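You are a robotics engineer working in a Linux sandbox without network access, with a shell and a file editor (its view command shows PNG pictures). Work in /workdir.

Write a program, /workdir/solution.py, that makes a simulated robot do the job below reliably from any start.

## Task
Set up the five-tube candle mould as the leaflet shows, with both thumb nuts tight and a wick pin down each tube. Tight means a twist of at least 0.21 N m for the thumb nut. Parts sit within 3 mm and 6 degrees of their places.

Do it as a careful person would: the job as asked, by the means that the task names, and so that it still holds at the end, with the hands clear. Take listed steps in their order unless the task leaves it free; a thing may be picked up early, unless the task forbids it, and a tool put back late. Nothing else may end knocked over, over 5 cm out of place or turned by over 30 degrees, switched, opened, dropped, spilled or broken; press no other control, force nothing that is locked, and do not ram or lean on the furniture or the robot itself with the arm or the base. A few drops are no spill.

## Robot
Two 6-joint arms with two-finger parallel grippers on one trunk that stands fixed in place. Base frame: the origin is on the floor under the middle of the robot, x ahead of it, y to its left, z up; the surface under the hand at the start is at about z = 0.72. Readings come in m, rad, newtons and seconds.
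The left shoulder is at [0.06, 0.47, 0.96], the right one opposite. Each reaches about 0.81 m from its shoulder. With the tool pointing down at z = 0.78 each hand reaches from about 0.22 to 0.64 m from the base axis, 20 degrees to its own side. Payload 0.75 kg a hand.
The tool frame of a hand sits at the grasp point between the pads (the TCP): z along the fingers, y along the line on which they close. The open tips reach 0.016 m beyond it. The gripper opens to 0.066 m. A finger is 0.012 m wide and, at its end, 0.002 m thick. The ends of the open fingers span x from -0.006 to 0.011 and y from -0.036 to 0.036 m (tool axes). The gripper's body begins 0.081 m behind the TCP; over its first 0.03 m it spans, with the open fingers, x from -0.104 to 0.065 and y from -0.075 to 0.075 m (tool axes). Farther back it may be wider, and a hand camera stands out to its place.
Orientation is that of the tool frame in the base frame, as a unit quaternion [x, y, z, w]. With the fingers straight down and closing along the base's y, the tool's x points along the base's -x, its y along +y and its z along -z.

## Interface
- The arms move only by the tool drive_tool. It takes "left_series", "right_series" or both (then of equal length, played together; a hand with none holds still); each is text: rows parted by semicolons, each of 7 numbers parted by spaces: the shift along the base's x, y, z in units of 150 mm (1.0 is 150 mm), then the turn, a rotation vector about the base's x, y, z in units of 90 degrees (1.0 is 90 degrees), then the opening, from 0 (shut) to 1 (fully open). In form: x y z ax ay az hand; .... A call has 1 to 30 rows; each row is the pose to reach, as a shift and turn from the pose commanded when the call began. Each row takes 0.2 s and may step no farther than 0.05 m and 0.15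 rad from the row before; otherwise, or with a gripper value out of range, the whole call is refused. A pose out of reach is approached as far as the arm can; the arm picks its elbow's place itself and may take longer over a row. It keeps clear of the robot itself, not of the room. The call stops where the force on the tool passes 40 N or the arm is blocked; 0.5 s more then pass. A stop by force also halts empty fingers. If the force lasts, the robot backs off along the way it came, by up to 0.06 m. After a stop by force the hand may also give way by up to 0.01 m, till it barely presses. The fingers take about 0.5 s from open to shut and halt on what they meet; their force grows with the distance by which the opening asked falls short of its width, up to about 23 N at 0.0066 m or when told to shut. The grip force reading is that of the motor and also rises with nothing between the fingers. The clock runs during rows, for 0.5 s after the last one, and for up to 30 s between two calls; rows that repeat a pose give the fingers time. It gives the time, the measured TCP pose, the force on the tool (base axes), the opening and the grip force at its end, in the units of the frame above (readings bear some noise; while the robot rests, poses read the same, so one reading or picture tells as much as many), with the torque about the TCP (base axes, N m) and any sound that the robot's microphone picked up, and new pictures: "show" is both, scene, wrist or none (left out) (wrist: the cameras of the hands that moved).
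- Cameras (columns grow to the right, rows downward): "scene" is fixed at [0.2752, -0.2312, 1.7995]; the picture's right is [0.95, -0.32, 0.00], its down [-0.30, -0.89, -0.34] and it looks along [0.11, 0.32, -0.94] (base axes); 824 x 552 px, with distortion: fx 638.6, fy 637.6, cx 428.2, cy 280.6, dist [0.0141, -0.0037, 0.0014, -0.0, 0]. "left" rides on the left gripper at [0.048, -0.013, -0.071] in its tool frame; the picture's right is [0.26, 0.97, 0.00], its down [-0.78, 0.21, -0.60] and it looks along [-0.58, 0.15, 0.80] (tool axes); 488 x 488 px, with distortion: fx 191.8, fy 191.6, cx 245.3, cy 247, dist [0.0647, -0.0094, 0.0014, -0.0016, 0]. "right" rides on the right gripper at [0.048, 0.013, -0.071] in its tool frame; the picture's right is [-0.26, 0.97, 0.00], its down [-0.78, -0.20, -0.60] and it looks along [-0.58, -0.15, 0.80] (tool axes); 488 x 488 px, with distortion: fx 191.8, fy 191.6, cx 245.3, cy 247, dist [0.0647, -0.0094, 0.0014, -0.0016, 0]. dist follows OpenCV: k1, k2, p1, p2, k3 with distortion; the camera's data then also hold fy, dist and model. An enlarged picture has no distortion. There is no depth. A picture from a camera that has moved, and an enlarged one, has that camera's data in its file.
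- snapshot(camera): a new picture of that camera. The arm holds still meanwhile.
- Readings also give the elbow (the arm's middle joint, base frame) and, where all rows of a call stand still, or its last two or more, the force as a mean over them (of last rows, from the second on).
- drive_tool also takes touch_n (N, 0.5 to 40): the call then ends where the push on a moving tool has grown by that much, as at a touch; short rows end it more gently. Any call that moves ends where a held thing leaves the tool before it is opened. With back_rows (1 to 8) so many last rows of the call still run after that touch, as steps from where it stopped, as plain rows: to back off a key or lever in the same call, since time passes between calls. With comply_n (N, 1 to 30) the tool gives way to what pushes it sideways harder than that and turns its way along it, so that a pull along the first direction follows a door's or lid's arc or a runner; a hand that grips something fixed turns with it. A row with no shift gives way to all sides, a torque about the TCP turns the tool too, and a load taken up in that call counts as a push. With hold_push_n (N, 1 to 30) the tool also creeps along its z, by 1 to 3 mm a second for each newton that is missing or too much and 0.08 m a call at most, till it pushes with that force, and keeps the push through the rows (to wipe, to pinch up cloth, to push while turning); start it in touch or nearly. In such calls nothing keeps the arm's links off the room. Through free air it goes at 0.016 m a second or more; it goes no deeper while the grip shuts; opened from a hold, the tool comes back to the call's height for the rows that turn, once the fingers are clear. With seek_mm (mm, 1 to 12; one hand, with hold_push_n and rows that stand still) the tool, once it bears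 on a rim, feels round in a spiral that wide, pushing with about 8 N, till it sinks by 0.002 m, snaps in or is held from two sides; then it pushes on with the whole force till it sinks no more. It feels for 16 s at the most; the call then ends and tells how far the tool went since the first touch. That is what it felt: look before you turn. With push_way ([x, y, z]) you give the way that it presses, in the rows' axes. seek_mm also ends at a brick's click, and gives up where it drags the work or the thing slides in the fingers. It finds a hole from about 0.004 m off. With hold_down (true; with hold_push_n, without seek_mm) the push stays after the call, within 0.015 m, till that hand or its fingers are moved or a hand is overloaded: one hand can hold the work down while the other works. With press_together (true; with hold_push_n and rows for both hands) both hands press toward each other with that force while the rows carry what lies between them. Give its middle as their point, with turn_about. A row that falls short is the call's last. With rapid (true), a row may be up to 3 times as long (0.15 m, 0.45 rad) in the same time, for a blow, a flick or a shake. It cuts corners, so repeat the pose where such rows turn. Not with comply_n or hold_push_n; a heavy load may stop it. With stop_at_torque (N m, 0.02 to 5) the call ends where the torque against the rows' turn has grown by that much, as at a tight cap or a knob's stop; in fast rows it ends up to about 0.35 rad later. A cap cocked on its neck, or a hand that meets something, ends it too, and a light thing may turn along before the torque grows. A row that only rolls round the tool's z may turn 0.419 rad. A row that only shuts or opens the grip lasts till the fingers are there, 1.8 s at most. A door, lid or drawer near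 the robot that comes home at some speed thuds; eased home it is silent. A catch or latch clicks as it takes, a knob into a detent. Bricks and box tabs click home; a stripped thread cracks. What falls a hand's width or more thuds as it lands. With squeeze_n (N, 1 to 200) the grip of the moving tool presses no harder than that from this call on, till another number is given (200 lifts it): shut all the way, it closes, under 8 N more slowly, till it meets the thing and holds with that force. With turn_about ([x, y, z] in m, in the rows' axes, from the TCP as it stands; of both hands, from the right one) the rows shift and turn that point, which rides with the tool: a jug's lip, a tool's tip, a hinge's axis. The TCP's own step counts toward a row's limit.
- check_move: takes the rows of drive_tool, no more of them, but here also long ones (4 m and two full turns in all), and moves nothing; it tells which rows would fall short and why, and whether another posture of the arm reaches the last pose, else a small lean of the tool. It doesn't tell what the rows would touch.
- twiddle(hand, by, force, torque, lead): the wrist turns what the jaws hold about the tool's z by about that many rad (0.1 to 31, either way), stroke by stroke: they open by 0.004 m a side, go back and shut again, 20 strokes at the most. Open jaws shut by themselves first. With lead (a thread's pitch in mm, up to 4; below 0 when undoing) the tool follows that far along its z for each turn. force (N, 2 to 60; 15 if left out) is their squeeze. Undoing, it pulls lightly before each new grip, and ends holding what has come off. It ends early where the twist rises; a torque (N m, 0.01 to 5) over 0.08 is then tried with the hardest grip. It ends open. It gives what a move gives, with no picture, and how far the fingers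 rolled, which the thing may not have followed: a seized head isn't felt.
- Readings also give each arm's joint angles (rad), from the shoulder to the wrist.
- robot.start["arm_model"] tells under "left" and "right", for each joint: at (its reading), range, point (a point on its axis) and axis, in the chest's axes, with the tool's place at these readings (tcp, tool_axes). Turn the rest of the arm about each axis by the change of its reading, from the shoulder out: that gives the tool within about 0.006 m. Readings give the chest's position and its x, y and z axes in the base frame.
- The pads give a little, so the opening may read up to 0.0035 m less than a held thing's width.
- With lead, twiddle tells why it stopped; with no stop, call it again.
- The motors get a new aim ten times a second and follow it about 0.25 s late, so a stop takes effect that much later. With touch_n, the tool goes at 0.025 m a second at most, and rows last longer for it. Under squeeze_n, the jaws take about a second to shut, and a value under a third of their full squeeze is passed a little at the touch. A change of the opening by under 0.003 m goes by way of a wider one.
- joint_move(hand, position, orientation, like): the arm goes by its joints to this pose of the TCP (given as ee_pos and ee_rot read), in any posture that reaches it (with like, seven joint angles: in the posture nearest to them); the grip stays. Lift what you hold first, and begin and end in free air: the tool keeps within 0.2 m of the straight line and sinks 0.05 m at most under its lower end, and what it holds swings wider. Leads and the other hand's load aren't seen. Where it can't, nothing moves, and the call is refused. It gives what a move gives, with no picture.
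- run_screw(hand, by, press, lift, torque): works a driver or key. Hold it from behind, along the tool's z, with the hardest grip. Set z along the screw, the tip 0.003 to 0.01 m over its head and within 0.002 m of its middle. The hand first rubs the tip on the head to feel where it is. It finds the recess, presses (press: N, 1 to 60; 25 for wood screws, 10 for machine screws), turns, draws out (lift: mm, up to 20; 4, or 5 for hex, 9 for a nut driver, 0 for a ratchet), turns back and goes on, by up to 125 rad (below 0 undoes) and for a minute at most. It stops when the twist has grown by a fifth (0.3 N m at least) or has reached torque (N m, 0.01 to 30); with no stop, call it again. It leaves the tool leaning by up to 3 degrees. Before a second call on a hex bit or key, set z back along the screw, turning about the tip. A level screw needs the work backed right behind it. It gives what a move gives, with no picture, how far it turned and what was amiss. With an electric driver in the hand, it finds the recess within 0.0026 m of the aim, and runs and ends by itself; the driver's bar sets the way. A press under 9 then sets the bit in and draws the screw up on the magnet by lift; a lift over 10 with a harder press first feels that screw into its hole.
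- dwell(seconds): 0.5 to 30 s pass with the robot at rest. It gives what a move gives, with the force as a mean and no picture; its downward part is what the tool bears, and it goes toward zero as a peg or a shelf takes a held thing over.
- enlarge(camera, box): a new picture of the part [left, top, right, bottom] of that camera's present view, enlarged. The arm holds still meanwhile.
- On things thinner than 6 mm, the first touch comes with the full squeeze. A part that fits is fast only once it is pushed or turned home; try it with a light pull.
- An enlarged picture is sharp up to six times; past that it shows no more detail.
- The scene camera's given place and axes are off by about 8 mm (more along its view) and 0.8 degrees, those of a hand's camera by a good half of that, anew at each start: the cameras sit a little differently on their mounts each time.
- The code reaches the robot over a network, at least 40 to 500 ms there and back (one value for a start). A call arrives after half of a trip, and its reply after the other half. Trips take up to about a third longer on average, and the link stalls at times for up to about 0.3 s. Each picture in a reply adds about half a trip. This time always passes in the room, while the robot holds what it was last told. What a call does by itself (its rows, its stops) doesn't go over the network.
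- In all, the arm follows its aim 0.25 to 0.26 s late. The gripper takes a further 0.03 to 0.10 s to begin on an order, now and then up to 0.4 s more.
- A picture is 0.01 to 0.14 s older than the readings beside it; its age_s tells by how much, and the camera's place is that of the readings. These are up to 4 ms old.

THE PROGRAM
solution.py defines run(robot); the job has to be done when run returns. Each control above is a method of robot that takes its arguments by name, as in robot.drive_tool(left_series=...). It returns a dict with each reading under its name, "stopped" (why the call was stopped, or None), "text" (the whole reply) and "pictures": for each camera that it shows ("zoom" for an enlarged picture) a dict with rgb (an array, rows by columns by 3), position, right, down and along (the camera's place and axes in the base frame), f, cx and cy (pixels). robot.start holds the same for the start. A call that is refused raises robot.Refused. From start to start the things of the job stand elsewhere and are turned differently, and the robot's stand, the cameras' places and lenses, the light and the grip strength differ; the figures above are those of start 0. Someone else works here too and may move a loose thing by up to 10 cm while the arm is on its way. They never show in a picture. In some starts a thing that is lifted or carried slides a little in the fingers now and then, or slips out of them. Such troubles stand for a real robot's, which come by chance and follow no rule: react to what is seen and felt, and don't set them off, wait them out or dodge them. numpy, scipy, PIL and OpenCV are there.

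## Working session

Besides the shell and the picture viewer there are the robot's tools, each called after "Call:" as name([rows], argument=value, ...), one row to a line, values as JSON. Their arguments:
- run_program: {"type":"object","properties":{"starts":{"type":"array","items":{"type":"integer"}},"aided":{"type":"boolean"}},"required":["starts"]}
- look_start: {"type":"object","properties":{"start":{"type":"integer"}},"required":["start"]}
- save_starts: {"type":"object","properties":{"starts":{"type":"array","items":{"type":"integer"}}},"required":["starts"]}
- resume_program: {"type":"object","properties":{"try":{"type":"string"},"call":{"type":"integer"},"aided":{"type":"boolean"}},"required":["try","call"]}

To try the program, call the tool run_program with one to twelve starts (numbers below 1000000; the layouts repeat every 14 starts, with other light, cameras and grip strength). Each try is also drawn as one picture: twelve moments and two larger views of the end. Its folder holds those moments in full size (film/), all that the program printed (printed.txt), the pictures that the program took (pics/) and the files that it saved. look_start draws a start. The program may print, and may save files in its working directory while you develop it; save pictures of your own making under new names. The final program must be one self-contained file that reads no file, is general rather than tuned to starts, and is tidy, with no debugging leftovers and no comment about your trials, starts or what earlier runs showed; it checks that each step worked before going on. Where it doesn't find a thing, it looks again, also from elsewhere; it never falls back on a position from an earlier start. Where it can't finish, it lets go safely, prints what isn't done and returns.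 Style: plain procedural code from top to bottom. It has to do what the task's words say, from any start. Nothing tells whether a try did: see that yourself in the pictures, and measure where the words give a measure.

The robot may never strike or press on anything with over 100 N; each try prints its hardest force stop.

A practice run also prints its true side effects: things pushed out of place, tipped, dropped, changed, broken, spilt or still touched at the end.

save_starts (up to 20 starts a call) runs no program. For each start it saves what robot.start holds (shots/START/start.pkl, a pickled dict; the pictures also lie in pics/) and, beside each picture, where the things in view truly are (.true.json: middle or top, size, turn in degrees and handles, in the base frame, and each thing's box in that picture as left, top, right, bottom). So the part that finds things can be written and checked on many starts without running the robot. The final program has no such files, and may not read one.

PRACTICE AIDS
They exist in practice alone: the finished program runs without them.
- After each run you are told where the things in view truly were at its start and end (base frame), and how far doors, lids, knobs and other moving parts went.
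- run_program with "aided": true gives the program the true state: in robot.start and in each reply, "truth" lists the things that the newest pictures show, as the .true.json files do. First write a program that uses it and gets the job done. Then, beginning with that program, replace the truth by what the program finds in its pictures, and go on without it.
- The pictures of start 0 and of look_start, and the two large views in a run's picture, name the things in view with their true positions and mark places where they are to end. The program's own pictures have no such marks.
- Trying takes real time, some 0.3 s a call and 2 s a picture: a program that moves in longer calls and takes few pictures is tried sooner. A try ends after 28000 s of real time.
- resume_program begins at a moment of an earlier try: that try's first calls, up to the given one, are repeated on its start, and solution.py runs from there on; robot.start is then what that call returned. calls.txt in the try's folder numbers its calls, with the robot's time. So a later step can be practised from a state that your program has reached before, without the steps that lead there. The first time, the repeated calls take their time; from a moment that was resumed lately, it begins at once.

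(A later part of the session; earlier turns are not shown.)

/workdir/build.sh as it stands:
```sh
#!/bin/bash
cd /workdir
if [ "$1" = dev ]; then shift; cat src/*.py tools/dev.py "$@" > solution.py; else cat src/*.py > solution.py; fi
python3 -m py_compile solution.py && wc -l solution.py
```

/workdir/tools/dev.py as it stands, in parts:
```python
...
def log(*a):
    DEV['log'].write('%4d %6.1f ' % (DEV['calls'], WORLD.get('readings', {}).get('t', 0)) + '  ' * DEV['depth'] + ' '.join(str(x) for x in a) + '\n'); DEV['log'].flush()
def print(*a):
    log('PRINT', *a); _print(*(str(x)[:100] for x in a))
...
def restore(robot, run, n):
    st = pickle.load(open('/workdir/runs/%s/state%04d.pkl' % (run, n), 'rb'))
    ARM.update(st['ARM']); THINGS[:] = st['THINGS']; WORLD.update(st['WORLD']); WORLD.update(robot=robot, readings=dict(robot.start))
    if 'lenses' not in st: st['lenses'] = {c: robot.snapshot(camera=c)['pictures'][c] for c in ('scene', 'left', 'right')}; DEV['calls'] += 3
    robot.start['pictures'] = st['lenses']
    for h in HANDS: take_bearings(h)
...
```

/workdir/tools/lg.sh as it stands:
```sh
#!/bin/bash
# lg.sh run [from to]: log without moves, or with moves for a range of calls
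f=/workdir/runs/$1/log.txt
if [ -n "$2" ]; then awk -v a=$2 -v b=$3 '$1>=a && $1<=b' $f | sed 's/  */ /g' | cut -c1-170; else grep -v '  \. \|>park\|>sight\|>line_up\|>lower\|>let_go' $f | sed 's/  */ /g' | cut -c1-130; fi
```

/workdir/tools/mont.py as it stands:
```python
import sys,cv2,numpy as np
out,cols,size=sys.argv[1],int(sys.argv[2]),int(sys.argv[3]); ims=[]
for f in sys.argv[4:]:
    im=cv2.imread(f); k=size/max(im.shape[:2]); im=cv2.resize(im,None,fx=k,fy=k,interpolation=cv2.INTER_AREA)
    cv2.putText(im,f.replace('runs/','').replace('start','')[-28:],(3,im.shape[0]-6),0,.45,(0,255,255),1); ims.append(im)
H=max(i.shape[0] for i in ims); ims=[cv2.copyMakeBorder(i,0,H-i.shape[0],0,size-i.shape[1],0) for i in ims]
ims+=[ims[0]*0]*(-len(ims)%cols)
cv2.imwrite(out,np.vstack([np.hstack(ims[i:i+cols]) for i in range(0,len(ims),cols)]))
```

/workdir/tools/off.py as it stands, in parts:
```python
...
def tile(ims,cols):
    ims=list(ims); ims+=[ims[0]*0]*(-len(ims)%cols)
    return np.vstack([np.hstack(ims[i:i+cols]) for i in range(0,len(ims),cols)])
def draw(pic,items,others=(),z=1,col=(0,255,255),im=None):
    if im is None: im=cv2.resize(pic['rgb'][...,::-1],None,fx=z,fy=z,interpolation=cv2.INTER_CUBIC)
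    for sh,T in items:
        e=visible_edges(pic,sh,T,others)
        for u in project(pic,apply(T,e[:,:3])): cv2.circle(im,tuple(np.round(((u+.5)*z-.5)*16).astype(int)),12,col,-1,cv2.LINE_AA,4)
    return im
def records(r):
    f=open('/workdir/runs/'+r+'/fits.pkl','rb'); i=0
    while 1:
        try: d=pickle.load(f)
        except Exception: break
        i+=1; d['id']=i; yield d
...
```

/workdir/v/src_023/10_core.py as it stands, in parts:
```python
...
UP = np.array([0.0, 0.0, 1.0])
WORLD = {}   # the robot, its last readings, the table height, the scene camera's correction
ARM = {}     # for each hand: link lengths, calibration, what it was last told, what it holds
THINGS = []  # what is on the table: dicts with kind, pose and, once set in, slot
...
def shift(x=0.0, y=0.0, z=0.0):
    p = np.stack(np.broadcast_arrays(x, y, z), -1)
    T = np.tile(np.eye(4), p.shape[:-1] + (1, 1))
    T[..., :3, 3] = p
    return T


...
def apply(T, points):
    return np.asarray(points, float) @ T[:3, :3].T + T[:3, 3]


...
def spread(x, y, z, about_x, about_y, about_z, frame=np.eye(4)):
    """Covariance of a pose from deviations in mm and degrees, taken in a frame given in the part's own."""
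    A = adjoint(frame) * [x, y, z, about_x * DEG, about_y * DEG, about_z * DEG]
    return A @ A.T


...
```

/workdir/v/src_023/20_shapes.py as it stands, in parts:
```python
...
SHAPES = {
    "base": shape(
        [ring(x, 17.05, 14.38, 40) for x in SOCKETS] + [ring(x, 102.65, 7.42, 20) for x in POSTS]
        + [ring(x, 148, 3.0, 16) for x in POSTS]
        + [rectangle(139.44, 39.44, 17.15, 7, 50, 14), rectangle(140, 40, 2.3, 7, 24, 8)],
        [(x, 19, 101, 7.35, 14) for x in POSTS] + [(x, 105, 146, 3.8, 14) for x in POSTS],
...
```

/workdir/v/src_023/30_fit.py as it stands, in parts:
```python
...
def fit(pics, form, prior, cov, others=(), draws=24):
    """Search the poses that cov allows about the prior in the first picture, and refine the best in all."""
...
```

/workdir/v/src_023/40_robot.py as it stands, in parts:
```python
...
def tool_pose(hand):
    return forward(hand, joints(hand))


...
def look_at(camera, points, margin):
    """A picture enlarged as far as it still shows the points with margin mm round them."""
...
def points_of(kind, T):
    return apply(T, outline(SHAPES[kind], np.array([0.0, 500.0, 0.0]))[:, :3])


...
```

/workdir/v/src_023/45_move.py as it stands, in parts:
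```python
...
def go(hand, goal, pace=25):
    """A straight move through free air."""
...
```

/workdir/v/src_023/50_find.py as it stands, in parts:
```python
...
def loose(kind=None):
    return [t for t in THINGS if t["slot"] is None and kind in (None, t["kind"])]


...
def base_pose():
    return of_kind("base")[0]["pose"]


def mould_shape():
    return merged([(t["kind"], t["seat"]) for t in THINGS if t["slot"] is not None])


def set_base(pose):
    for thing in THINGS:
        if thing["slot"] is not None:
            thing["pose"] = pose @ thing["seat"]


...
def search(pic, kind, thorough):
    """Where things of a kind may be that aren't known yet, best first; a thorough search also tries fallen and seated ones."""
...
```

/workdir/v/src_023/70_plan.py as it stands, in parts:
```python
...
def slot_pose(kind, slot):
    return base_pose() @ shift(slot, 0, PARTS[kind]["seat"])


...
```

```bash
cd /workdir && cat tools/nut.sh; cat > tools/strokes.py <<'E'
import sys,re
run,a,b=sys.argv[1],int(sys.argv[2]),int(sys.argv[3])
L=[l for l in open('/workdir/runs/%s/log.txt'%run) if l.split() and l.split()[0].isdigit() and a<=int(l.split()[0])<=b]
prev=None;out=[];goal=''
for l in L:
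    l=re.sub(' +',' ',l).replace('[ ','[')
    if '>line_up' in l: goal=re.search(r'\[(.*?)\]',l).group(1)
    m=re.search(r'\. dr . \[(.*?)\] e \[(.*?)\] \[(.*?)\] F \[(.*?)\] Mz (\S+) g (\S+) f (\S+)(.*)',l)
    if m:
        if prev and float(prev[1].group(7))>15 and float(m.group(7))<5:
            p=prev[1]; out.append('%s %s e%s Mz%s g%s%s'%(prev[0],' '.join('%.0f'%float(v) for v in goal.split()[:2])+' '+goal.split()[2],','.join('%.0f'%float(v) for v in p.group(2).split()),p.group(5),p.group(6),' STOP' if p.group(8).strip() else ''))
        prev=(l.split()[0],m)
print(' | '.join(out))
E
python3 tools/strokes.py 023_start70 930 1400; echo; python3 tools/strokes.py 023_start70 2380 2530
```

```text
#!/bin/bash
# strokes of screw_down: tool z, grip gap, then swing results
awk '/>screw_down/{on=1;print} /<plan_strokes|PRINT/{print} /STEP/{on=0} on&&/>line_up/{printf "\n%s z%s ",$1,$(NF-6)} on&&/ \. dr/&&/ f [1-9][0-9]/{s=$0; sub(/.*F /,"",s); sub(/ f [0-9]+/,"",s); sub(/stopped in/,"STOP",s); sub(/ \(.*hand\): the/,"",s); sub(/ grew.*/,"",s); printf "%s | ",s}' /workdir/runs/$1/log.txt | sed 's/  */ /g' | cut -c1-230
936 518 -33 883.5 e-0,1,0 Mz0.18 g26.3 | 947 518 -33 883.2 e-1,-0,0 Mz0.14 g25.1 | 963 518 -33 882.8 e-0,0,-0 Mz0.15 g25.0 | 974 518 -33 882.6 e-1,2,-0 Mz0.18 g24.9 | 987 518 -33 882.2 e-0,1,-0 Mz0.13 g25.2 | 997 518 -33 881.9 e0,-0,-0 Mz0.16 g25.0 | 1008 518 -33 881.7 e-0,1,-0 Mz0.1 g25.0 | 1019 518 -33 881.5 e-1,1,-0 Mz0.13 g25.0 | 1031 518 -33 881.2 e-1,1,0 Mz0.12 g24.8 | 1042 518 -33 881. e0,-0,-0 Mz0.18 g25.1 | 1052 518 -33 880.6 e0,-0,0 Mz0.14 g25.1 | 1064 518 -33 880.5 e-0,1,0 Mz0.15 g24.9 | 1074 518 -33 880.1 e-1,2,-0 Mz0.13 g25.1 | 1085 518 -33 879.9 e-1,1,-0 Mz0.11 g24.8 | 1097 518 -33 879.5 e0,0,-0 Mz0.18 g25.2 | 1109 518 -33 879.2 e-0,1,0 Mz0.18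 g25.0 | 1121 519 -33 879.2 e-1,1,-0 Mz0.19 g24.8 | 1137 518 -33 878.6 e0,-2,-0 Mz-0.42 g25.2 STOP | 1147 518 -34 878.4 e2,-2,0 Mz-0.19 g25.1 STOP | 1158 518 -34 878.6 e-1,-2,1 Mz0.21 g25.0 | 1172 519 -34 878.4 e-0,1,0 Mz0.48 g26.2 | 1182 518 -34 878.6 e-1,-0,0 Mz0.65 g25.7 | 1192 518 -34 878.6 e6,-10,-1 Mz-0.1 g0.0 STOP | 1204 520 -33 878.6 e2,-9,-2 Mz-0.07 g0.0 STOP | 1219 523 -33 878.6 e5,-12,-5 Mz-0.07 g0.0 STOP | 1246 540 -32 878.5 e-10,6,-5 Mz0.08 g0.0 STOP | 1257 541 -33 878.5 e-12,6,-5 Mz-0.02 g0.0 STOP | 1268 543 -34 878.5 e1,-4,0 Mz-0.18 g25.2 STOP | 1283 543 -34 878.5 e-2,-1,1 Mz0.57 g26.4 | 1296 542 -34 878.7 e-1,-1,0 Mz0.46 g26.5 | 1307 543 -34 878.9 e-0,1,-0 Mz0.57 g25.2 | 1319 542 -34 878.4 e2,-3,-0 Mz-0.27 g25.3 STOP | 1332 542 -34 878.6 e3,-4,1 Mz-0.18 g26.5 STOP | 1343 542 -34 878.4 e-2,-1,0 Mz0.56 g26.5 | 1354 542 -34 878.5 e-1,-1,0 Mz0.52 g26.4 | 1367 542 -34 878.7 e0,1,0 Mz0.36 g27.1 | 1377 542 -34 878.6 e0,-0,0 Mz0.01 g25.8 STOP | 1388 541 -34 878.6 e-0,1,-0 Mz0.48 g26.5 | 1399 541 -34 878.7 e-1,-1,1 Mz0.48 g26.5
Traceback (most recent call last):
  File "/workdir/tools/strokes.py", line 11, in <module>
    p=prev[1]; out.append('%s %s e%s Mz%s g%s%s'%(prev[0],' '.join('%.0f'%float(v) for v in goal.split()[:2])+' '+goal.split()[2],','.join('%.0f'%float(v) for v in p.group(2).split()),p.group(5),p.group(6),' STOP' if p.group(8).strip() else ''))
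                                                                                                                  ~~~~~~~~~~~~^^^
IndexError: list index out of range
```

```bash
cd /workdir && tools/lg.sh 023_start70 1119 1206 | grep -v ">sight\|>park\|>line_up" | awk '/ f [1-9][0-9]/ || /fit/' | cut -c1-150; grep -m3 "stopped in" runs/023_start70/log.txt | cut -c100-400
```

```text
1119 1984.9 . dr r [518.6 -33.6 878.2] e [-0. -0.4 -2.2] [-0.1 0. -0.2] F [5. 2. 4.] Mz 0.14 g 25.2 f 33 
1120 1985.9 . dr r [518.7 -33.6 878.1] e [ 0.1 -0. 1.4] [ 0. -0. -0.] F [3. 1. 4.] Mz 0.07 g 25.2 f 34 
1121 1991.7 . dr r [513.6 -26.6 877.6] e [-0.6 0.9 -0.2] [0.4 0. 0.2] F [ -9. -13. -1.] Mz 0.19 g 24.8 f 33 
1125 1997.8 fit f382 score 0.65 n 426 d [-0.2 0.4 -0.4 -0. 0.1 0. ]
1126 1997.8 fit f383 score 0.56 n 106 d [-0.2 -0.1 -0. -0.1 -0.5 -1.1]
1135 2010.8 . dr r [518.8 -32.9 879.1] e [0.5 0.4 0.5] [ 0.5 -0. -0.3] F [2. 0. 4.] Mz -0.03 g 25.0 f 33 
1136 2011.8 . dr r [518.8 -32.9 879.1] e [0. 0. 1.5] [-0.1 0.1 0.1] F [-9. -8. 3.] Mz 0.03 g 25.0 f 33 
1137 2018.0 . dr r [514.5 -28.9 878.7] e [ 0.1 -2.1 -0.1] [-0.5 -0.3 25.7] F [3. 5. 2.] Mz -0.42 g 25.2 f 33 stopped in row 18 (right hand): the torqu
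1141 2023.4 fit f384 score 0.65 n 397 d [-0.4 -0.2 -0.2 -0. 0.1 0.1]
1142 2023.4 fit f385 score 0.57 n 106 d [-0.2 -0.1 0.2 0. -0.4 -3.5]
1145 2029.0 . dr r [518.5 -33.2 878.9] e [-0.1 0.3 -0.8] [-0.2 -0.2 -0.1] F [-0. -1. 4.] Mz 0.04 g 26.8 f 33 
1146 2030.0 . dr r [518.6 -33.2 878.8] e [ 0.1 -0. 1.4] [ 0.1 0. -0. ] F [3. 1. 5.] Mz 0.02 g 26.8 f 33 
1147 2033.5 . dr r [516.2 -32.7 878.8] e [ 1.5 -2. 0.2] [-0.2 -0.3 26.4] F [-0. -0. 1.] Mz -0.19 g 25.1 f 33 stopped in row 10 (right hand): the torqu
1151 2038.0 fit f386 score 0.65 n 417 d [ 0.1 -0. 0.1 -0. 0.1 0. ]
1152 2038.0 fit f387 score 0.58 n 106 d [-0.2 -0.2 0.2 0.2 -0.5 -6.6]
1156 2044.6 . dr r [518.5 -34.1 879.2] e [-0. -0.5 -1. ] [ 0.1 -0. 0. ] F [ 1. -1. 4.] Mz 0.18 g 26.9 f 33 
1157 2045.6 . dr r [518.5 -34.1 879.2] e [-0. 0. 1.5] [ 0. 0. -0.] F [-1. -1. 4.] Mz 0.17 g 26.9 f 32 
1158 2051.2 . dr r [514.2 -33.5 880.3] e [-0.6 -2. 1.3] [0.1 0.2 0.1] F [-13. -14. 5.] Mz 0.21 g 25.0 f 33 
1162 2056.2 fit f388 score 0.65 n 402 d [-0.3 -0.1 -0.4 -0. 0.1 0.1]
1163 2056.2 fit f389 score 0.58 n 106 d [-0.2 -0.2 0.2 0.2 -0.5 -7.7]
1170 2065.8 . dr r [518.9 -33.2 876. ] e [ 0.5 0.4 -0.2] [ 0.2 -0.1 -0.1] F [ 1. -1. 3.] Mz 0.11 g 27.0 f 34 
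1171 2066.8 . dr r [519. -33.2 876. ] e [ 0.1 -0. 1.5] [ 0. -0. -0.] F [-0. -1. 4.] Mz 0.12 g 27.0 f 33 
1172 2072.8 . dr r [515. -30. 876.1] e [-0.2 0.6 0.3] [-0.5 -0.4 1.2] F [-5. -9. 0.] Mz 0.48 g 26.2 f 33 
1176 2077.7 fit f390 score 0.65 n 407 d [-0. 0.2 0.1 -0. 0.1 -0.3]
1177 2077.7 fit f391 score 0.55 n 106 d [-0.3 -0. 0.2 -0.1 -0.5 1.8]
1180 2083.2 . dr r [518.1 -33.8 879.1] e [ 0.3 -0.3 -0.5] [ 0.1 0.1 -0. ] F [-2. -1. 4.] Mz -0.01 g 25.4 f 33 
1181 2084.2 . dr r [518.2 -33.8 879.1] e [0.1 0. 1.5] [ 0. -0. 0.1] F [-4. -3. 5.] Mz -0.01 g 25.4 f 33 
1182 2090.2 . dr r [513.4 -31.6 879. ] e [-1. -0.4 0. ] [-0.7 -0.1 1. ] F [-12. -16. 5.] Mz 0.65 g 25.7 f 33 
1186 2095.2 fit f392 score 0.65 n 412 d [-0.3 0.2 -0.1 -0. 0.1 0. ]
1187 2095.2 fit f393 score 0.54 n 106 d [-0.2 0.1 0.2 -0.1 -0.5 2.1]
1190 2101.0 . dr r [518.2 -34.2 876.7] e [ 0.6 -0.6 -2.5] [ 0.1 -0.1 -0.3] F [6. 4. 6.] Mz 0.17 g 25.6 f 33 
1191 2102.0 . dr r [518.2 -34.2 876.7] e [0. 0. 1.5] [0.1 0. 0. ] F [7. 3. 7.] Mz 0.29 g 25.6 f 33 
1192 2107.5 . dr r [519.9 -41.4 875.6] e [ 5.5 -9.8 -0.9] [-0.7 0.6 6.9] F [-0. 1. 3.] Mz -0.1 g 0.0 f 26 stopped in row 16 (right hand): the held thi
1196 2112.9 fit f394 score 0.64 n 414 d [ 0.3 -1.5 -0.2 -0. 0.1 0.6]
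1197 2112.9 fit f395 score 0.55 n 106 d [-0.2 0. 0.3 -0.1 -0.6 1.7]
1202 2120.3 . dr r [520.8 -33.8 878. ] e [ 0.3 -0.6 -2. ] [0.1 0.2 0. ] F [4. 2. 2.] Mz 0.4 g 24.9 f 33 
1203 2121.2 . dr r [520.9 -33.8 878. ] e [ 0.1 -0. 1.5] [ 0. -0. -0.] F [4. 2. 4.] Mz 0.4 g 24.9 f 33 
1204 2125.6 . dr r [518.8 -37.2 875.6] e [ 2.4 -9.4 -2.2] [-0. 1.1 43.8] F [2. 2. 3.] Mz -0.07 g 0.0 f 24 stopped in row 14 (right hand): the held thi
 -0.29 g 25.0 f 33 stopped in row 12 (left hand): the torque grew by the amount asked; the commanded pose is now the measured one
 -0.08 g 25.5 f 32 stopped in row 3 (left hand): the torque grew by the amount asked; the commanded pose is now the measured one
 -0.28 g 25.0 f 33 stopped in row 4 (left hand): the torque grew by the amount asked; the commanded pose is now the measured one
```

```bash
cd /workdir && python3 tools/mont.py v/m.jpg 3 450 runs/023_start70/f335.jpg runs/023_start70/f349.jpg runs/023_start70/f361.jpg runs/023_start70/f385.jpg runs/023_start70/f393.jpg runs/023_start70/f397.jpg
```

```text
(no output)
```

View /workdir/v/m.jpg

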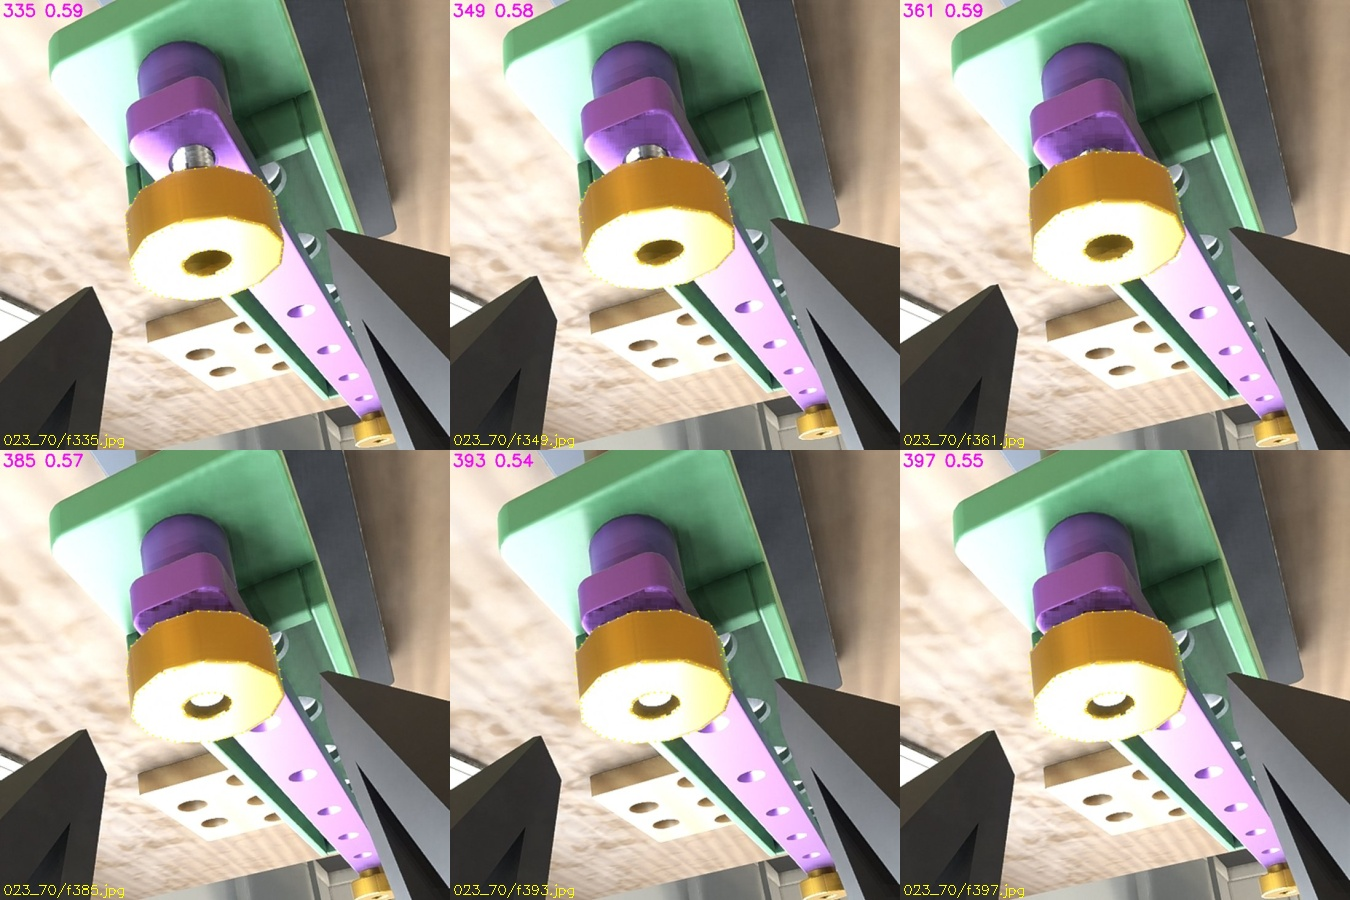

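```bash
cd /workdir && cat > tools/strokes.py <<'E'
import sys,re,glob,numpy as np
for d in sorted(sum((glob.glob('/workdir/runs/%s*'%r) for r in sys.argv[1:]),[])):
    on=False;S=[];prev=None;head=''
    def flush():
        if not S: return
        k=next((i for i,s in enumerate(S) if s[1] or s[0]>0.33),len(S)); free=[s[0] for s in S[:max(k,1)]]
        print(d[-11:].replace('start',''),head,'n%d free %.2f/%.2f |'%(k,np.median(free),max(free)),' '.join(s[1] or '%.0f'%(100*s[0]) for s in S[k:k+22]))
    for l in open(d+'/log.txt'):
        l=re.sub(' +',' ',l).replace('[ ','[')
        if '<plan_strokes' in l: flush();S=[];on=True;w=l.replace(')','').split();head='%s %.1f'%(w[-3].split('/')[1],float(w[-2])-float(w[-1]))
        if 'STEP' in l: flush();S=[];on=False
        m=re.search(r'\. dr . \[(.*?)\] e \[(.*?)\] \[(.*?)\] F \[(.*?)\] Mz (\S+) g (\S+) f (\S+)(.*)',l)
        if m and on:
            if prev and float(prev.group(7))>12 and float(m.group(7))<5:
                t=prev.group(8); S.append((float(prev.group(5)),'T' if 'torque' in t else 'L' if 'held' in t else '?' if 'stopped' in t else ''))
            prev=m
    flush()
E
python3 tools/strokes.py 021 023
```

```text
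021_52 0 4.9 n12 free 0.12/0.17 | T T T
021_52 0 4.9 n12 free 0.17/0.21 | T T T
021_54 0 4.9 n10 free 0.15/0.20 | 38 T T T
021_54 0 4.9 n12 free 0.13/0.18 | T T T
021_55 0 4.9 n10 free 0.14/0.18 | T T T
021_55 4 2.8 n11 free 0.15/0.31 | 
021_55 4 2.8 n3 free 0.16/0.19 | 
021_55 4 2.8 n1 free 0.20/0.20 | 38 T T 39 T
021_56 0 4.9 n9 free 0.12/0.17 | T T T
021_56 32 1.9 n19 free 0.14/0.28 | T T T
021_57 0 4.9 n10 free 0.12/0.19 | T T T
021_57 0 4.9 n12 free 0.15/0.22 | T T T
021_58 0 4.9 n10 free 0.17/0.22 | 48
021_58 0 4.9 n0 free -0.24/-0.24 | T T T
021_58 0 4.9 n11 free 0.16/0.29 | T T T
021_59 0 4.9 n9 free 0.14/0.18 | T T T
021_59 0 4.9 n11 free 0.11/0.14 | T T T
021_60 12 3.0 n13 free 0.14/0.16 | 38 T T T
021_60 0 4.9 n9 free 0.12/0.15 | T T T
021_61 0 4.9 n12 free 0.12/0.15 | T T T
021_61 0 4.9 n11 free 0.12/0.17 | T T T
021_62 0 4.9 n9 free 0.09/0.17 | T T T
021_62 0 4.9 n10 free 0.12/0.17 | 42 T T T
021_63 0 4.9 n11 free 0.13/0.20 | T T T
021_63 0 4.9 n9 free 0.15/0.19 | T T T
023_64 0 4.9 n7 free 0.13/0.17 | 40 T T T
023_64 0 4.9 n8 free 0.16/0.26 | T T T
023_66 0 4.9 n8 free 0.11/0.25 | T T T
023_66 0 4.9 n7 free 0.14/0.17 | 36 T T T
023_67 0 4.9 n7 free 0.11/0.15 | T T T
023_67 0 4.9 n7 free 0.13/0.14 | 51 T T T
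023_68 0 4.9 n8 free 0.15/0.23 | T T T
023_68 0 4.9 n7 free 0.14/0.17 | 43 T T T
023_69 0 4.9 n9 free 0.14/0.20 | 36 T T T
023_69 16 2.4 n17 free 0.16/0.27 | T 40 T T
023_70 0 4.9 n9 free 0.11/0.16 | T T T
023_70 32 1.6 n24 free 0.15/0.19 | T T 21 48 65 L L L
023_70 36 1.4 n0 free 0.08/0.08 | L L T 57 46 57 T T 56 52 36 T 48 48 60 31 50 43 T 61 42 31
023_70 40 1.0 n3 free 0.06/0.16 | 35 13 7 T 25 28 11 T 32 35 23 L 22 22 18 19 11 T T 13 5 30
023_70 40 1.0 n3 free 0.27/0.28 | T T 40 39 29 T T
023_71 0 4.9 n7 free 0.10/0.13 | 44 T T T
023_71 0 4.9 n7 free 0.14/0.16 | 56 T T T
023_72 0 4.9 n7 free 0.13/0.21 | 50 T T T
023_72 0 4.9 n7 free 0.15/0.19 | 53 T T T
023_74 16 2.4 n16 free 0.15/0.18 | T T L T
023_74 0 4.9 n8 free 0.13/0.30 | T T T
023_75 0 4.9 n8 free 0.14/0.18 | T T T
023_75 0 4.9 n9 free 0.15/0.20 | T T T
```

```bash
cd /workdir; tools/lg.sh 023_start71 990 1060 | grep -v ">sight\|>park\|>line_up" | grep -v "score 0\.[0-2]" | cut -c1-125 | awk '$1>=997' | head -75
```

```text
 997 1644.4 fit f330 score 0.68 n 90 d [ 2.8 1.6 0.2 0.8 -1.5 0. ]
 997 1644.4 fit f331 score 0.64 n 87 d [ 1.2 0.8 3.9 0. 0.1 -0. ]
 997 1644.4 fit f332 score 0.38 n 88 d [-0.1 0.1 -0.2 0. 0. 0. ]
 997 1644.4 fit f333 score 0.68 n 91 d [ 2.9 1.6 -4. 1.1 -2. 0. ]
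 998 1645.9 . dr r [351.5 86.1 969.6] e [-0.8 -0.6 -0.7] [ 0.1 -0. 0.3] F [ -8. -14. -3.] Mz 0.07 g 11.9 f 31 
 998 1645.9 <straighten ([352.2 86.7 875. ]/28 95.28)
 998 1645.9 >lower right [352.2 86.7 875. ]/28 [[ 55.83 -0.22 111.86]]
 999 1647.7 . dr r [351.4 87. 957.3] e [-0.1 0.9 -0.3] [-0. 0.2 0.2] F [4. 4. 4.] Mz -0.08 g 11.9 f 30 
1000 1649.6 . dr r [349.7 90.4 953.5] e [-1.6 3.5 8.3] [ 0.9 -0.1 0.3] F [2. 3. 6.] Mz 0.07 g 11.9 f 32 
1001 1652.8 . dr r [349.3 90.4 950.1] e [-0.4 -0. -3.4] [-0.2 -0.2 -0.1] F [2. 3. 4.] Mz -0.18 g 11.9 f 32 
1002 1655.2 . dr r [350.3 89.1 943.7] e [-0.1 1.4 5.5] [ 0.5 -0.2 -0.3] F [-2. -1. 5.] Mz -0.17 g 9.5 f 33 
1003 1658.3 . dr r [349.2 89.8 943.1] e [-1.1 0.7 -0.6] [-0. -0. 0.4] F [-5. -6. 3.] Mz 0.12 g 9.1 f 32 
1004 1661.5 . dr r [348. 89.8 941.7] e [-1.2 0. -1.3] [-0.1 0.2 0.1] F [0. 1. 4.] Mz -0.22 g 8.8 f 32 
1005 1662.3 . dr r [347.9 90.9 940.7] e [-0.1 1. 1.3] [ 0.1 -0.1 -0. ] F [2. 4. 6.] Mz -0.24 g 8.7 f 31 
1006 1665.4 . dr r [346.4 87.2 931.4] e [-1.5 -3.7 -9.2] [-1.2 0.6 0.1] F [-2. -1. 2.] Mz 0.04 g 7.7 f 28 
1007 1667.3 . dr r [350.7 89.1 923.1] e [1.5 1.3 3.7] [ 0.3 -0.5 -0.3] F [1. 4. 7.] Mz 0.02 g 6.1 f 23 
1008 1668.2 . dr r [350.6 89.2 921.3] e [-0.1 0.1 0.5] [0. 0. 0.] F [-1. -2. 3.] Mz 0.02 g 5.9 f 21 
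1009 1671.3 . dr r [348.7 88.5 916.3] e [-1.9 -0.7 -5.1] [-0.4 0.3 0.3] F [-3. -2. 1.] Mz 0.08 g 4.3 f 34 
1010 1673.1 . dr r [348.7 91.6 913.5] e [-0. 3.1 9.2] [ 1. -0.2 -0. ] F [1. 4. 6.] Mz 0.14 g 3.8 f 33 
1011 1676.2 . dr r [347.5 91.2 907.5] e [-1.2 -0.5 -6. ] [-0.4 -0. 0. ] F [2. 6. 3.] Mz 0.14 g 3.1 f 33 
1012 1678.1 . dr r [347.5 91.7 903.7] e [-0.8 2.7 8.2] [ 1. -0.3 0. ] F [-1. 4. 7.] Mz -0.21 g 2.5 f 33 
1013 1681.2 . dr r [347.2 90.2 899.5] e [-0.3 -1.5 -4.3] [-0.8 0.1 0.1] F [0. 2. 5.] Mz 0.03 g 2.1 f 33 
1014 1682.7 . dr r [347.1 89.8 897.5] e [-0.5 0.7 2. ] [ 0.2 0.2 -0. ] F [-2. -2. 6.] Mz -0.03 g 2.0 f 33 
1015 1683.5 . dr r [347.3 89.8 896.6] e [0.2 0. 3.1] [ 0.1 -0. -0.1] F [0. 4. 8.] Mz 0.02 g 2.0 f 33 
1016 1686.7 . dr r [347.2 89.6 893.1] e [-0.2 -0.2 -3.5] [ 0.1 0.1 -0.1] F [4. 7. 9.] Mz 0.03 g 2.0 f 33 
1017 1688.2 . dr r [346.9 89.7 891.5] e [-0.3 0.1 2.4] [-0. -0.1 0.1] F [-2. -1. 8.] Mz 0.02 g 2.0 f 33 
1018 1691.2 . dr r [347.2 88.7 888.5] e [ 0.3 -0.9 -3. ] [-0.2 0.2 -0. ] F [-2. 1. 7.] Mz 0.05 g 2.0 f 33 
1019 1692.7 . dr r [347.1 89.7 887.2] e [-0.1 0.9 2.7] [ 0.3 -0.2 -0.1] F [ 0. 5. 11.] Mz 0.0 g 2.0 f 33 
1020 1693.6 . dr r [347.1 89.5 885.5] e [-0.1 -0.2 0.7] [ 0. -0. -0.] F [1. 3. 8.] Mz 0.02 g 2.0 f 33 
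1021 1696.7 . dr r [347.1 88.2 882.2] e [ 0. -1.3 -3.3] [-0.4 0.1 0. ] F [-4. -3. 5.] Mz 0.02 g 2.0 f 33 
1022 1698.2 . dr r [347.3 89. 880.8] e [0.2 0.8 2.6] [ 0.2 -0.2 -0. ] F [-2. -0. 8.] Mz 0.09 g 2.0 f 33 
1023 1699.1 . dr r [347.2 89.5 879.8] e [-0.1 0.5 2.4] [ 0.1 -0.1 -0. ] F [-2. -1. 8.] Mz 0.02 g 2.0 f 32 
1024 1702.2 . dr r [347.4 89.6 875.9] e [ 0.1 0. -3.9] [-0.1 0.2 0.2] F [-1. 2. 6.] Mz -0.05 g 2.0 f 33 
1025 1703.6 . dr r [347.6 89.8 874.4] e [0.2 0.3 2.5] [ 0.3 -0.2 -0.2] F [2. 4. 8.] Mz -0.02 g 2.0 f 33 
1026 1704.5 . dr r [347.7 90.5 874. ] e [0.1 0.6 3.1] [ 0.2 -0.1 0. ] F [-1. 1. 11.] Mz 0.0 g 2.0 f 33 
1026 1704.5 <lower -0.92
1026 1704.5 <lower_deep -0.92
1026 1704.5 >let_go right
1027 1705.4 . dr r [347.5 90.5 874.1] e [-0.2 0. -1.8] [-0. -0. 0.1] F [0. 4. 1.] Mz -0.05 g 2.0 f 33 
1028 1706.7 . dr r [351.8 86.8 873.7] e [ 4. -3.7 -2.3] [-0.5 -0. -0.3] F [ 0. 2. -1.] Mz -0.06 g 20.1 f 0 
1029 1708.9 . dr r [351.1 85. 895.9] e [ 3.3 -5.5 -13. ] [-1.2 0.5 -0.5] F [ 2. 3. -4.] Mz -0.01 g 20.1 f 0 
1030 1710.3 . dr r [347.9 90.4 909.2] e [ 0.2 -0. 0.3] [-0.1 -0.1 0.2] F [-1. -0. -5.] Mz -0.07 g 20.1 f 0 
1030 1710.3 >check_seat right pin@[353. 93. 749.] 80
1032 1710.3 fit f335 score 0.58 n 250 d [ 0.1 1.7 0.1 0. -0.1 -0.6]
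1032 1710.3 fit f345 score 0.34 n 63 d [ 1. 5.2 1.2 1.3 -0.1 0. ]
1032 1710.3 PRINT Setback: the pin does not sit in its place
1032 1710.3 >survey
1033 1716.2 . dr r [ 61. -199. 1002.3] e [1. 1. 2.3] [ 0.6 0.1 -0.1] F [1. 6. 2.] Mz 0.08 g 20.1 f 0 
1042 1716.2 >find_mould {}
1042 1716.2 STOCK gone pin@[347. 87. 787.] new missing ['pin']
1042 1716.2 SET ba0.62/172 tr0.70/261 ba0.81/227 se0.36/14 se0.38/17 se0.59/17 se0.49/17 se0.35/12 nu0.71/108 nu0.77/107 tu0.
1042 1716.2 >look_closer [351.52 86.57 815.94] 106.00
1043 1731.9 . dr l [327.8 118.8 987.7] e [ 0.4 0.4 -2.3] [0.1 0.1 0.5] F [-7. 8. -3.] Mz 0.03 g 66.2 f 0 
1044 1731.9 STOCK gone new missing ['pin']
1044 1731.9 >look_closer [349.05 88.03 849.35] 106.00
1045 1736.4 . dr l [327.7 118.4 990.8] e [ 2.7 -1.5 0.7] [-0.2 -0. 0.3] F [ 7. -9. 2.] Mz 0.11 g 66.2 f 0 
1046 1736.4 STOCK gone new missing ['pin']
1046 1736.4 >look_closer [338.19 8.43 796.72] 185.00
1047 1741.8 . dr l [316. 45.3 989.9] e [-1.6 2.6 -0.2] [ 0.4 0.2 -0.2] F [-6. 12. -4.] Mz 0.06 g 66.2 f 0 
1048 1741.8 fit f424 score 0.75 n 98 d [ 1.6 0.2 0.2 0.6 -0.6 -0. ]
1048 1741.8 fit f431 score 0.35 n 78 d [-1.8 -1.5 0.3 -0.1 0.4 0. ]
1048 1741.8 STOCK gone new missing ['pin']
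1048 1741.8 >look_closer [300. 130. 720.08] 170
1049 1749.0 . dr l [277. 159.6 990.8] e [ 0.1 -3.1 0.7] [-0.4 -0.3 -0.2] F [ 6. -9. 2.] Mz -0.05 g 66.2 f 0 
1050 1749.0 STOCK gone new missing ['pin']
1050 1749.0 >look_closer [470. 130. 720.08] 170
1051 1753.4 . dr l [437.7 156. 988.8] e [-1.5 0.4 -1.3] [ 0.2 0.2 -0. ] F [-10. 9. -4.] Mz 0.06 g 66.2 f 0 
1052 1753.4 STOCK gone new missing ['pin']
1052 1753.4 >look_closer [ 300. -130. 720.08] 170
1053 1759.7 . dr l [ 60.1 198.5 1000.7] e [ 0.1 -1.5 0.7] [-0.3 0.2 0.1] F [ 0. -7. 3.] Mz 0.02 g 66.2 f 0 
1054 1762.5 . dr r [ 275.3 -162.1 987.8] e [-1.6 0.5 -2.3] [-0.1 0.2 -0. ] F [-5. -6. -2.] Mz -0.03 g 66.0 f 0 
1055 1762.5 STOCK gone new missing ['pin']
1055 1762.5 >look_closer [ 470. -130. 720.08] 170
1056 1767.4 . dr r [ 439.2 -155.6 990.9] e [ 0. -0.1 0.8] [ 0. -0.3 0.1] F [-10. -8. -4.] Mz -0.03 g 66.0 f 0 
1057 1767.4 fit f492 score 0.75 n 119 d [-0.7 -1. 3.3 -0.1 -0. -0. ]
```

```bash
cd /workdir && tools/lg.sh 023_start71 985 997 | grep -v ">sight_h\|>park" | grep -v "score 0\.[0-2]" | cut -c1-125 | tail -24; grep TRUE runs/023_start71/log.txt | grep -i "pin\|base" | cut -c1-100;  python3 tools/mont.py v/m.jpg 3 520 runs/023_start71/f325.jpg runs/023_start71/f326.jpg runs/023_start71/f330.jpg runs/023_start71/f334.jpg runs/023_start71/f335.jpg runs/023_start71/f431.jpg
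```

```text
 987 1633.5 fit f324 score 0.65 n 124 d [-0.6 -0.3 -3.7 0.2 -0.5 0. ]
 987 1633.5 >sight_seat right 80 [350.9 83.1 874.8]/30
 988 1635.0 . dr r [ 350.9 84.2 1005.7] e [-0.1 0.8 3. ] [ 0. -0.2 0.1] F [1. 2. 5.] Mz -0.02 g 11.9 f 31 
 988 1635.0 >sight_mould right [351.7 87.1 855.4]/0
 989 1635.0 fit f325 score 0.61 n 210 d [ 0.6 -0.4 0.5 0. -0.1 0.1]
 990 1635.0 fit f326 score 0.69 n 125 d [-0. -0.1 0.2 0. -0.1 0. ]
 990 1635.0 fit f327 score 0.67 n 123 d [ 0.6 0.2 3.7 -0.3 0.5 -0. ]
 990 1635.0 fit f328 score 0.55 n 131 d [ 4.3 1.8 0.8 0.8 -1.8 -0. ]
 990 1635.0 fit f329 score 0.66 n 125 d [-0.6 -0.3 -3.5 0.2 -0.5 0. ]
 990 1635.0 >line_up right [351.5 84.2 875. ]/30 [[ 58.73 -0.15 110.41]] 108.50 0.90
 991 1637.6 . dr r [350.5 85.2 990.1] e [-1.1 1. -3.4] [-0. 0. 0.2] F [3. 5. 3.] Mz -0.05 g 11.9 f 31 
 992 1639.1 . dr r [351.2 84.6 989.5] e [ 0.2 -0.1 4.5] [0. 0.1 0. ] F [1. 0. 2.] Mz -0.05 g 11.9 f 32 
 993 1640.5 . dr r [352. 84.6 983.9] e [ 0.7 -0. 0.2] [ 0.1 -0.1 0.1] F [ 6. 13. 3.] Mz 0.05 g 11.9 f 31 
 993 1640.5 >lower_deep right [351.5 84.2 875. ]/30 106 0
 993 1640.5 >lower right [351.5 84.2 875. ]/30 [[ 58.73 -0.15 110.41]] 99
 994 1642.0 . dr r [352.5 84.5 981.1] e [1. 0.1 1.2] [ 0.1 -0.1 -0.2] F [ 7. 11. 3.] Mz 0.03 g 11.9 f 31 
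 995 1643.5 . dr r [352. 83.9 975. ] e [ 0.2 -0.5 -2.1] [-0.1 0. -0.2] F [ 7. 12. 2.] Mz -0.04 g 11.9 f 31 
 996 1644.4 . dr r [351.9 83.7 970.1] e [ 0. -0.4 -2.4] [-0.1 0. -0.1] F [5. 8. 3.] Mz -0.02 g 11.9 f 31 
 996 1644.4 <lower 95.13
 996 1644.4 >straighten right 749.99 106
 997 1644.4 fit f330 score 0.68 n 90 d [ 2.8 1.6 0.2 0.8 -1.5 0. ]
 997 1644.4 fit f331 score 0.64 n 87 d [ 1.2 0.8 3.9 0. 0.1 -0. ]
 997 1644.4 fit f332 score 0.38 n 88 d [-0.1 0.1 -0.2 0. 0. 0. ]
 997 1644.4 fit f333 score 0.68 n 91 d [ 2.9 1.6 -4. 1.1 -2. 0. ]
1383 2563.7 TRUE mould base [0.339, 0.011, 0.794] -99.0 0
1383 2563.7 TRUE wick pin [0.442, -0.114, 0.785] -79.0 1
1383 2563.7 TRUE wick pin [0.452, -0.163, 0.785] -79.0 1
1383 2563.7 TRUE wick pin [0.461, -0.213, 0.785] -79.0 1
1383 2563.7 TRUE wick pin [0.496, -0.13, 0.785] -79.0 1
1383 2563.7 TRUE wick pin [0.35, 0.09, 0.89] -16.0 4
```

View /workdir/v/m.jpg

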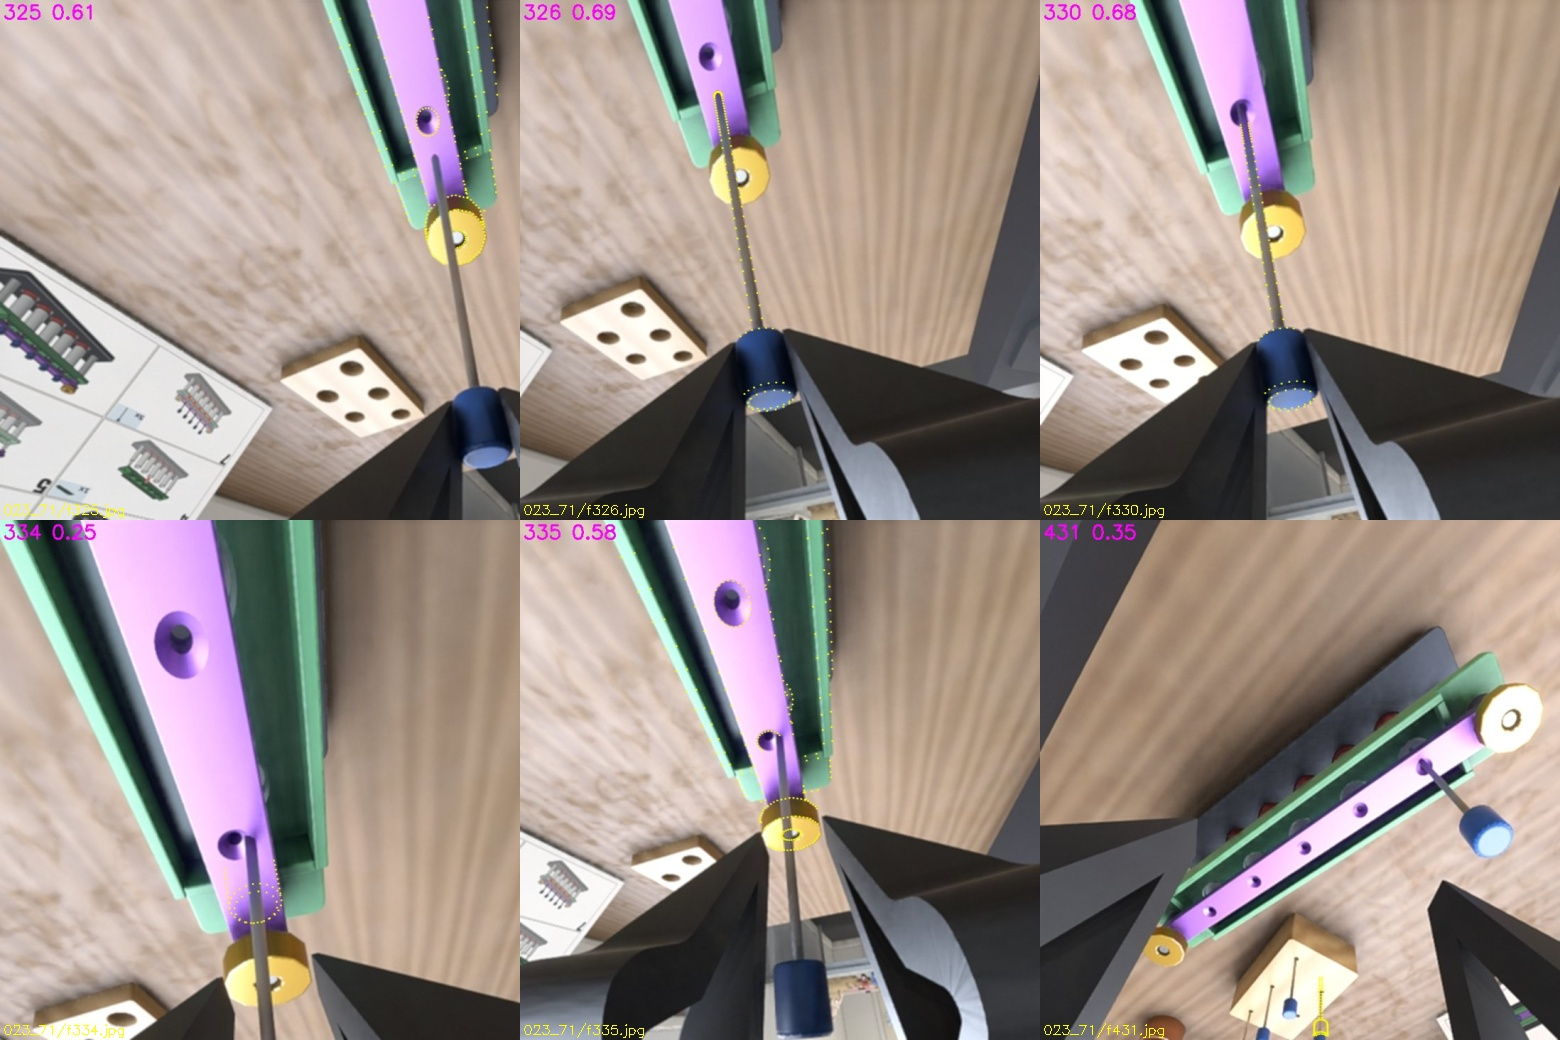

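```bash
cd /workdir && cat tools/off.py | head -40; cat > /tmp/a.py <<'E'
exec(open('/workdir/tools/off.py').read())
R={i+1:r for i,r in enumerate(records('023_start71')) if i+1 in (334,335,424,431)}
st=pickle.load(open('/workdir/runs/023_start71/state0971.pkl','rb')); THINGS[:]=st['THINGS']; WORLD.update(st['WORLD'])
ims=[]
for n in (335,431):
    pic=R[n]['pic']; m=fit([pic],mould_shape(),base_pose(),spread(2,2,.7,.15,.15,.6),loose())
    B=m['pose']; pic['pose']=inv(B)@pic['pose']; print(m['score'])
    if 'tool' in pic: pic['tool']=inv(B)@pic['tool']
set_base(np.eye(4))
oth=[t for t in THINGS if t['slot'] is not None]
f=fit([R[335]['pic'],R[431]['pic']],SHAPES['pin'],shift(80,0,108.6),spread(3,3,2,3,3,.1,shift(z=60)),oth,200)
print(f['score'],f['pose'][:3,3],apply(f['pose'],20*UP),apply(f['pose'],120*UP))
cv2.imwrite('/workdir/v/m.jpg',tile([draw(R[n]['pic'],[(SHAPES['pin'],f['pose'])],oth,2) for n in (335,431)],2,700))
E
python3 /tmp/a.py
```

```text
import os
os.environ['OMP_NUM_THREADS']=os.environ['OPENBLAS_NUM_THREADS']='1'
import glob,pickle,time,sys,json
exec(compile(''.join(open(f).read() for f in sorted(glob.glob('/workdir/src/*.py'))),'solution.py','exec'))
np.set_printoptions(precision=2,suppress=True,linewidth=200)
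def tile(ims,cols):
    ims=list(ims); ims+=[ims[0]*0]*(-len(ims)%cols)
    return np.vstack([np.hstack(ims[i:i+cols]) for i in range(0,len(ims),cols)])
def draw(pic,items,others=(),z=1,col=(0,255,255),im=None):
    if im is None: im=cv2.resize(pic['rgb'][...,::-1],None,fx=z,fy=z,interpolation=cv2.INTER_CUBIC)
    for sh,T in items:
        e=visible_edges(pic,sh,T,others)
        for u in project(pic,apply(T,e[:,:3])): cv2.circle(im,tuple(np.round(((u+.5)*z-.5)*16).astype(int)),12,col,-1,cv2.LINE_AA,4)
    return im
def records(r):
    f=open('/workdir/runs/'+r+'/fits.pkl','rb'); i=0
    while 1:
        try: d=pickle.load(f)
        except Exception: break
        i+=1; d['id']=i; yield d
def load_fit(r,n):
    for d in records(r):
        if d['id']==n: return d
def crop(pic,pts,size=380,m=12):
    u=project(pic,pts); c=(u.min(0)+u.max(0))/2; h=np.ptp(u,axis=0).max()/2+m; s=size/(2*h)
    M=np.array([[s,0,-(c[0]-h)*s],[0,s,-(c[1]-h)*s]])
    return dict({k:v for k,v in pic.items() if k!='smooth'},rgb=cv2.warpAffine(pic['rgb'],M,(size,size),flags=cv2.INTER_CUBIC),f=pic['f']*s,centre=(pic['centre']-(c-h))*s)
0.5724276517769029
0.6144657677784147
0.4725767651268232 [ 79.53   4.33 107.32] [ 79.42   3.93 127.31] [ 78.9    1.94 227.29]Traceback (most recent call last):
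  File "/tmp/a.py", line 13, in <module>
    cv2.imwrite('/workdir/v/m.jpg',tile([draw(R[n]['pic'],[(SHAPES['pin'],f['pose'])],oth,2) for n in (335,431)],2,700))
                                   ~~~~^^^^^^^^^^^^^^^^^^^^^^^^^^^^^^^^^^^^^^^^^^^^^^^^^^^^^^^^^^^^^^^^^^^^^^^^^^^^^^^^
TypeError: tile() takes 2 positional arguments but 3 were given
```

```bash
cd /workdir && cat exp/e6.py; cat > exp/e8.py <<'E'
def main(robot):
    restore(robot, '023_start71', 971)
    h = 'right'; ARM[h]['gap'] = 0; ARM[h]['parked'] = False
    def shot(n):
        pic = look_at(h, points_of('pin', shift(z=80) @ slot_pose('pin', 80))[:, :] * [1, 1, 0] + [0, 0, 855], 25)
        cv2.imwrite('s%d.jpg' % n, pic['rgb'][..., ::-1])
    shot(0)
    for i in range(1, 10):
        go(h, shift(z=5) @ tool_pose(h), 4)
        if i % 2: shot(i)
E
./build.sh dev exp/e8.py; sed -n 1001,1003p runs/023_start71/calls.txt | cut -c1-100
```

```text
def main(robot):
    restore(robot,'013_start7',505); hand='right'; slot=-120
    d=load_fit('013_start7',117); thing=min(loose('nut'),key=lambda t:-norm(t['pose'][:2,3]-[654,-294]))
    thing['in_hand']=inv(d['pic']['tool'])@d['result']['pose']; ARM[hand].update(held=thing,gap=0,parked=False,slack=np.array([0,1,1,0,-1,0.]))
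    set_base(upright(load_fit('013_start7',116)['result']['pose']))
    let_go(hand); thing.update(slot=slot,seat=inv(base_pose())@thing['pose'])
    survey()
    for i in range(3): fit_one('pin')
2144 solution.py
1001 1652.8 s drive_tool
1002 1655.2 s drive_tool
1003 1658.3 s drive_tool
```

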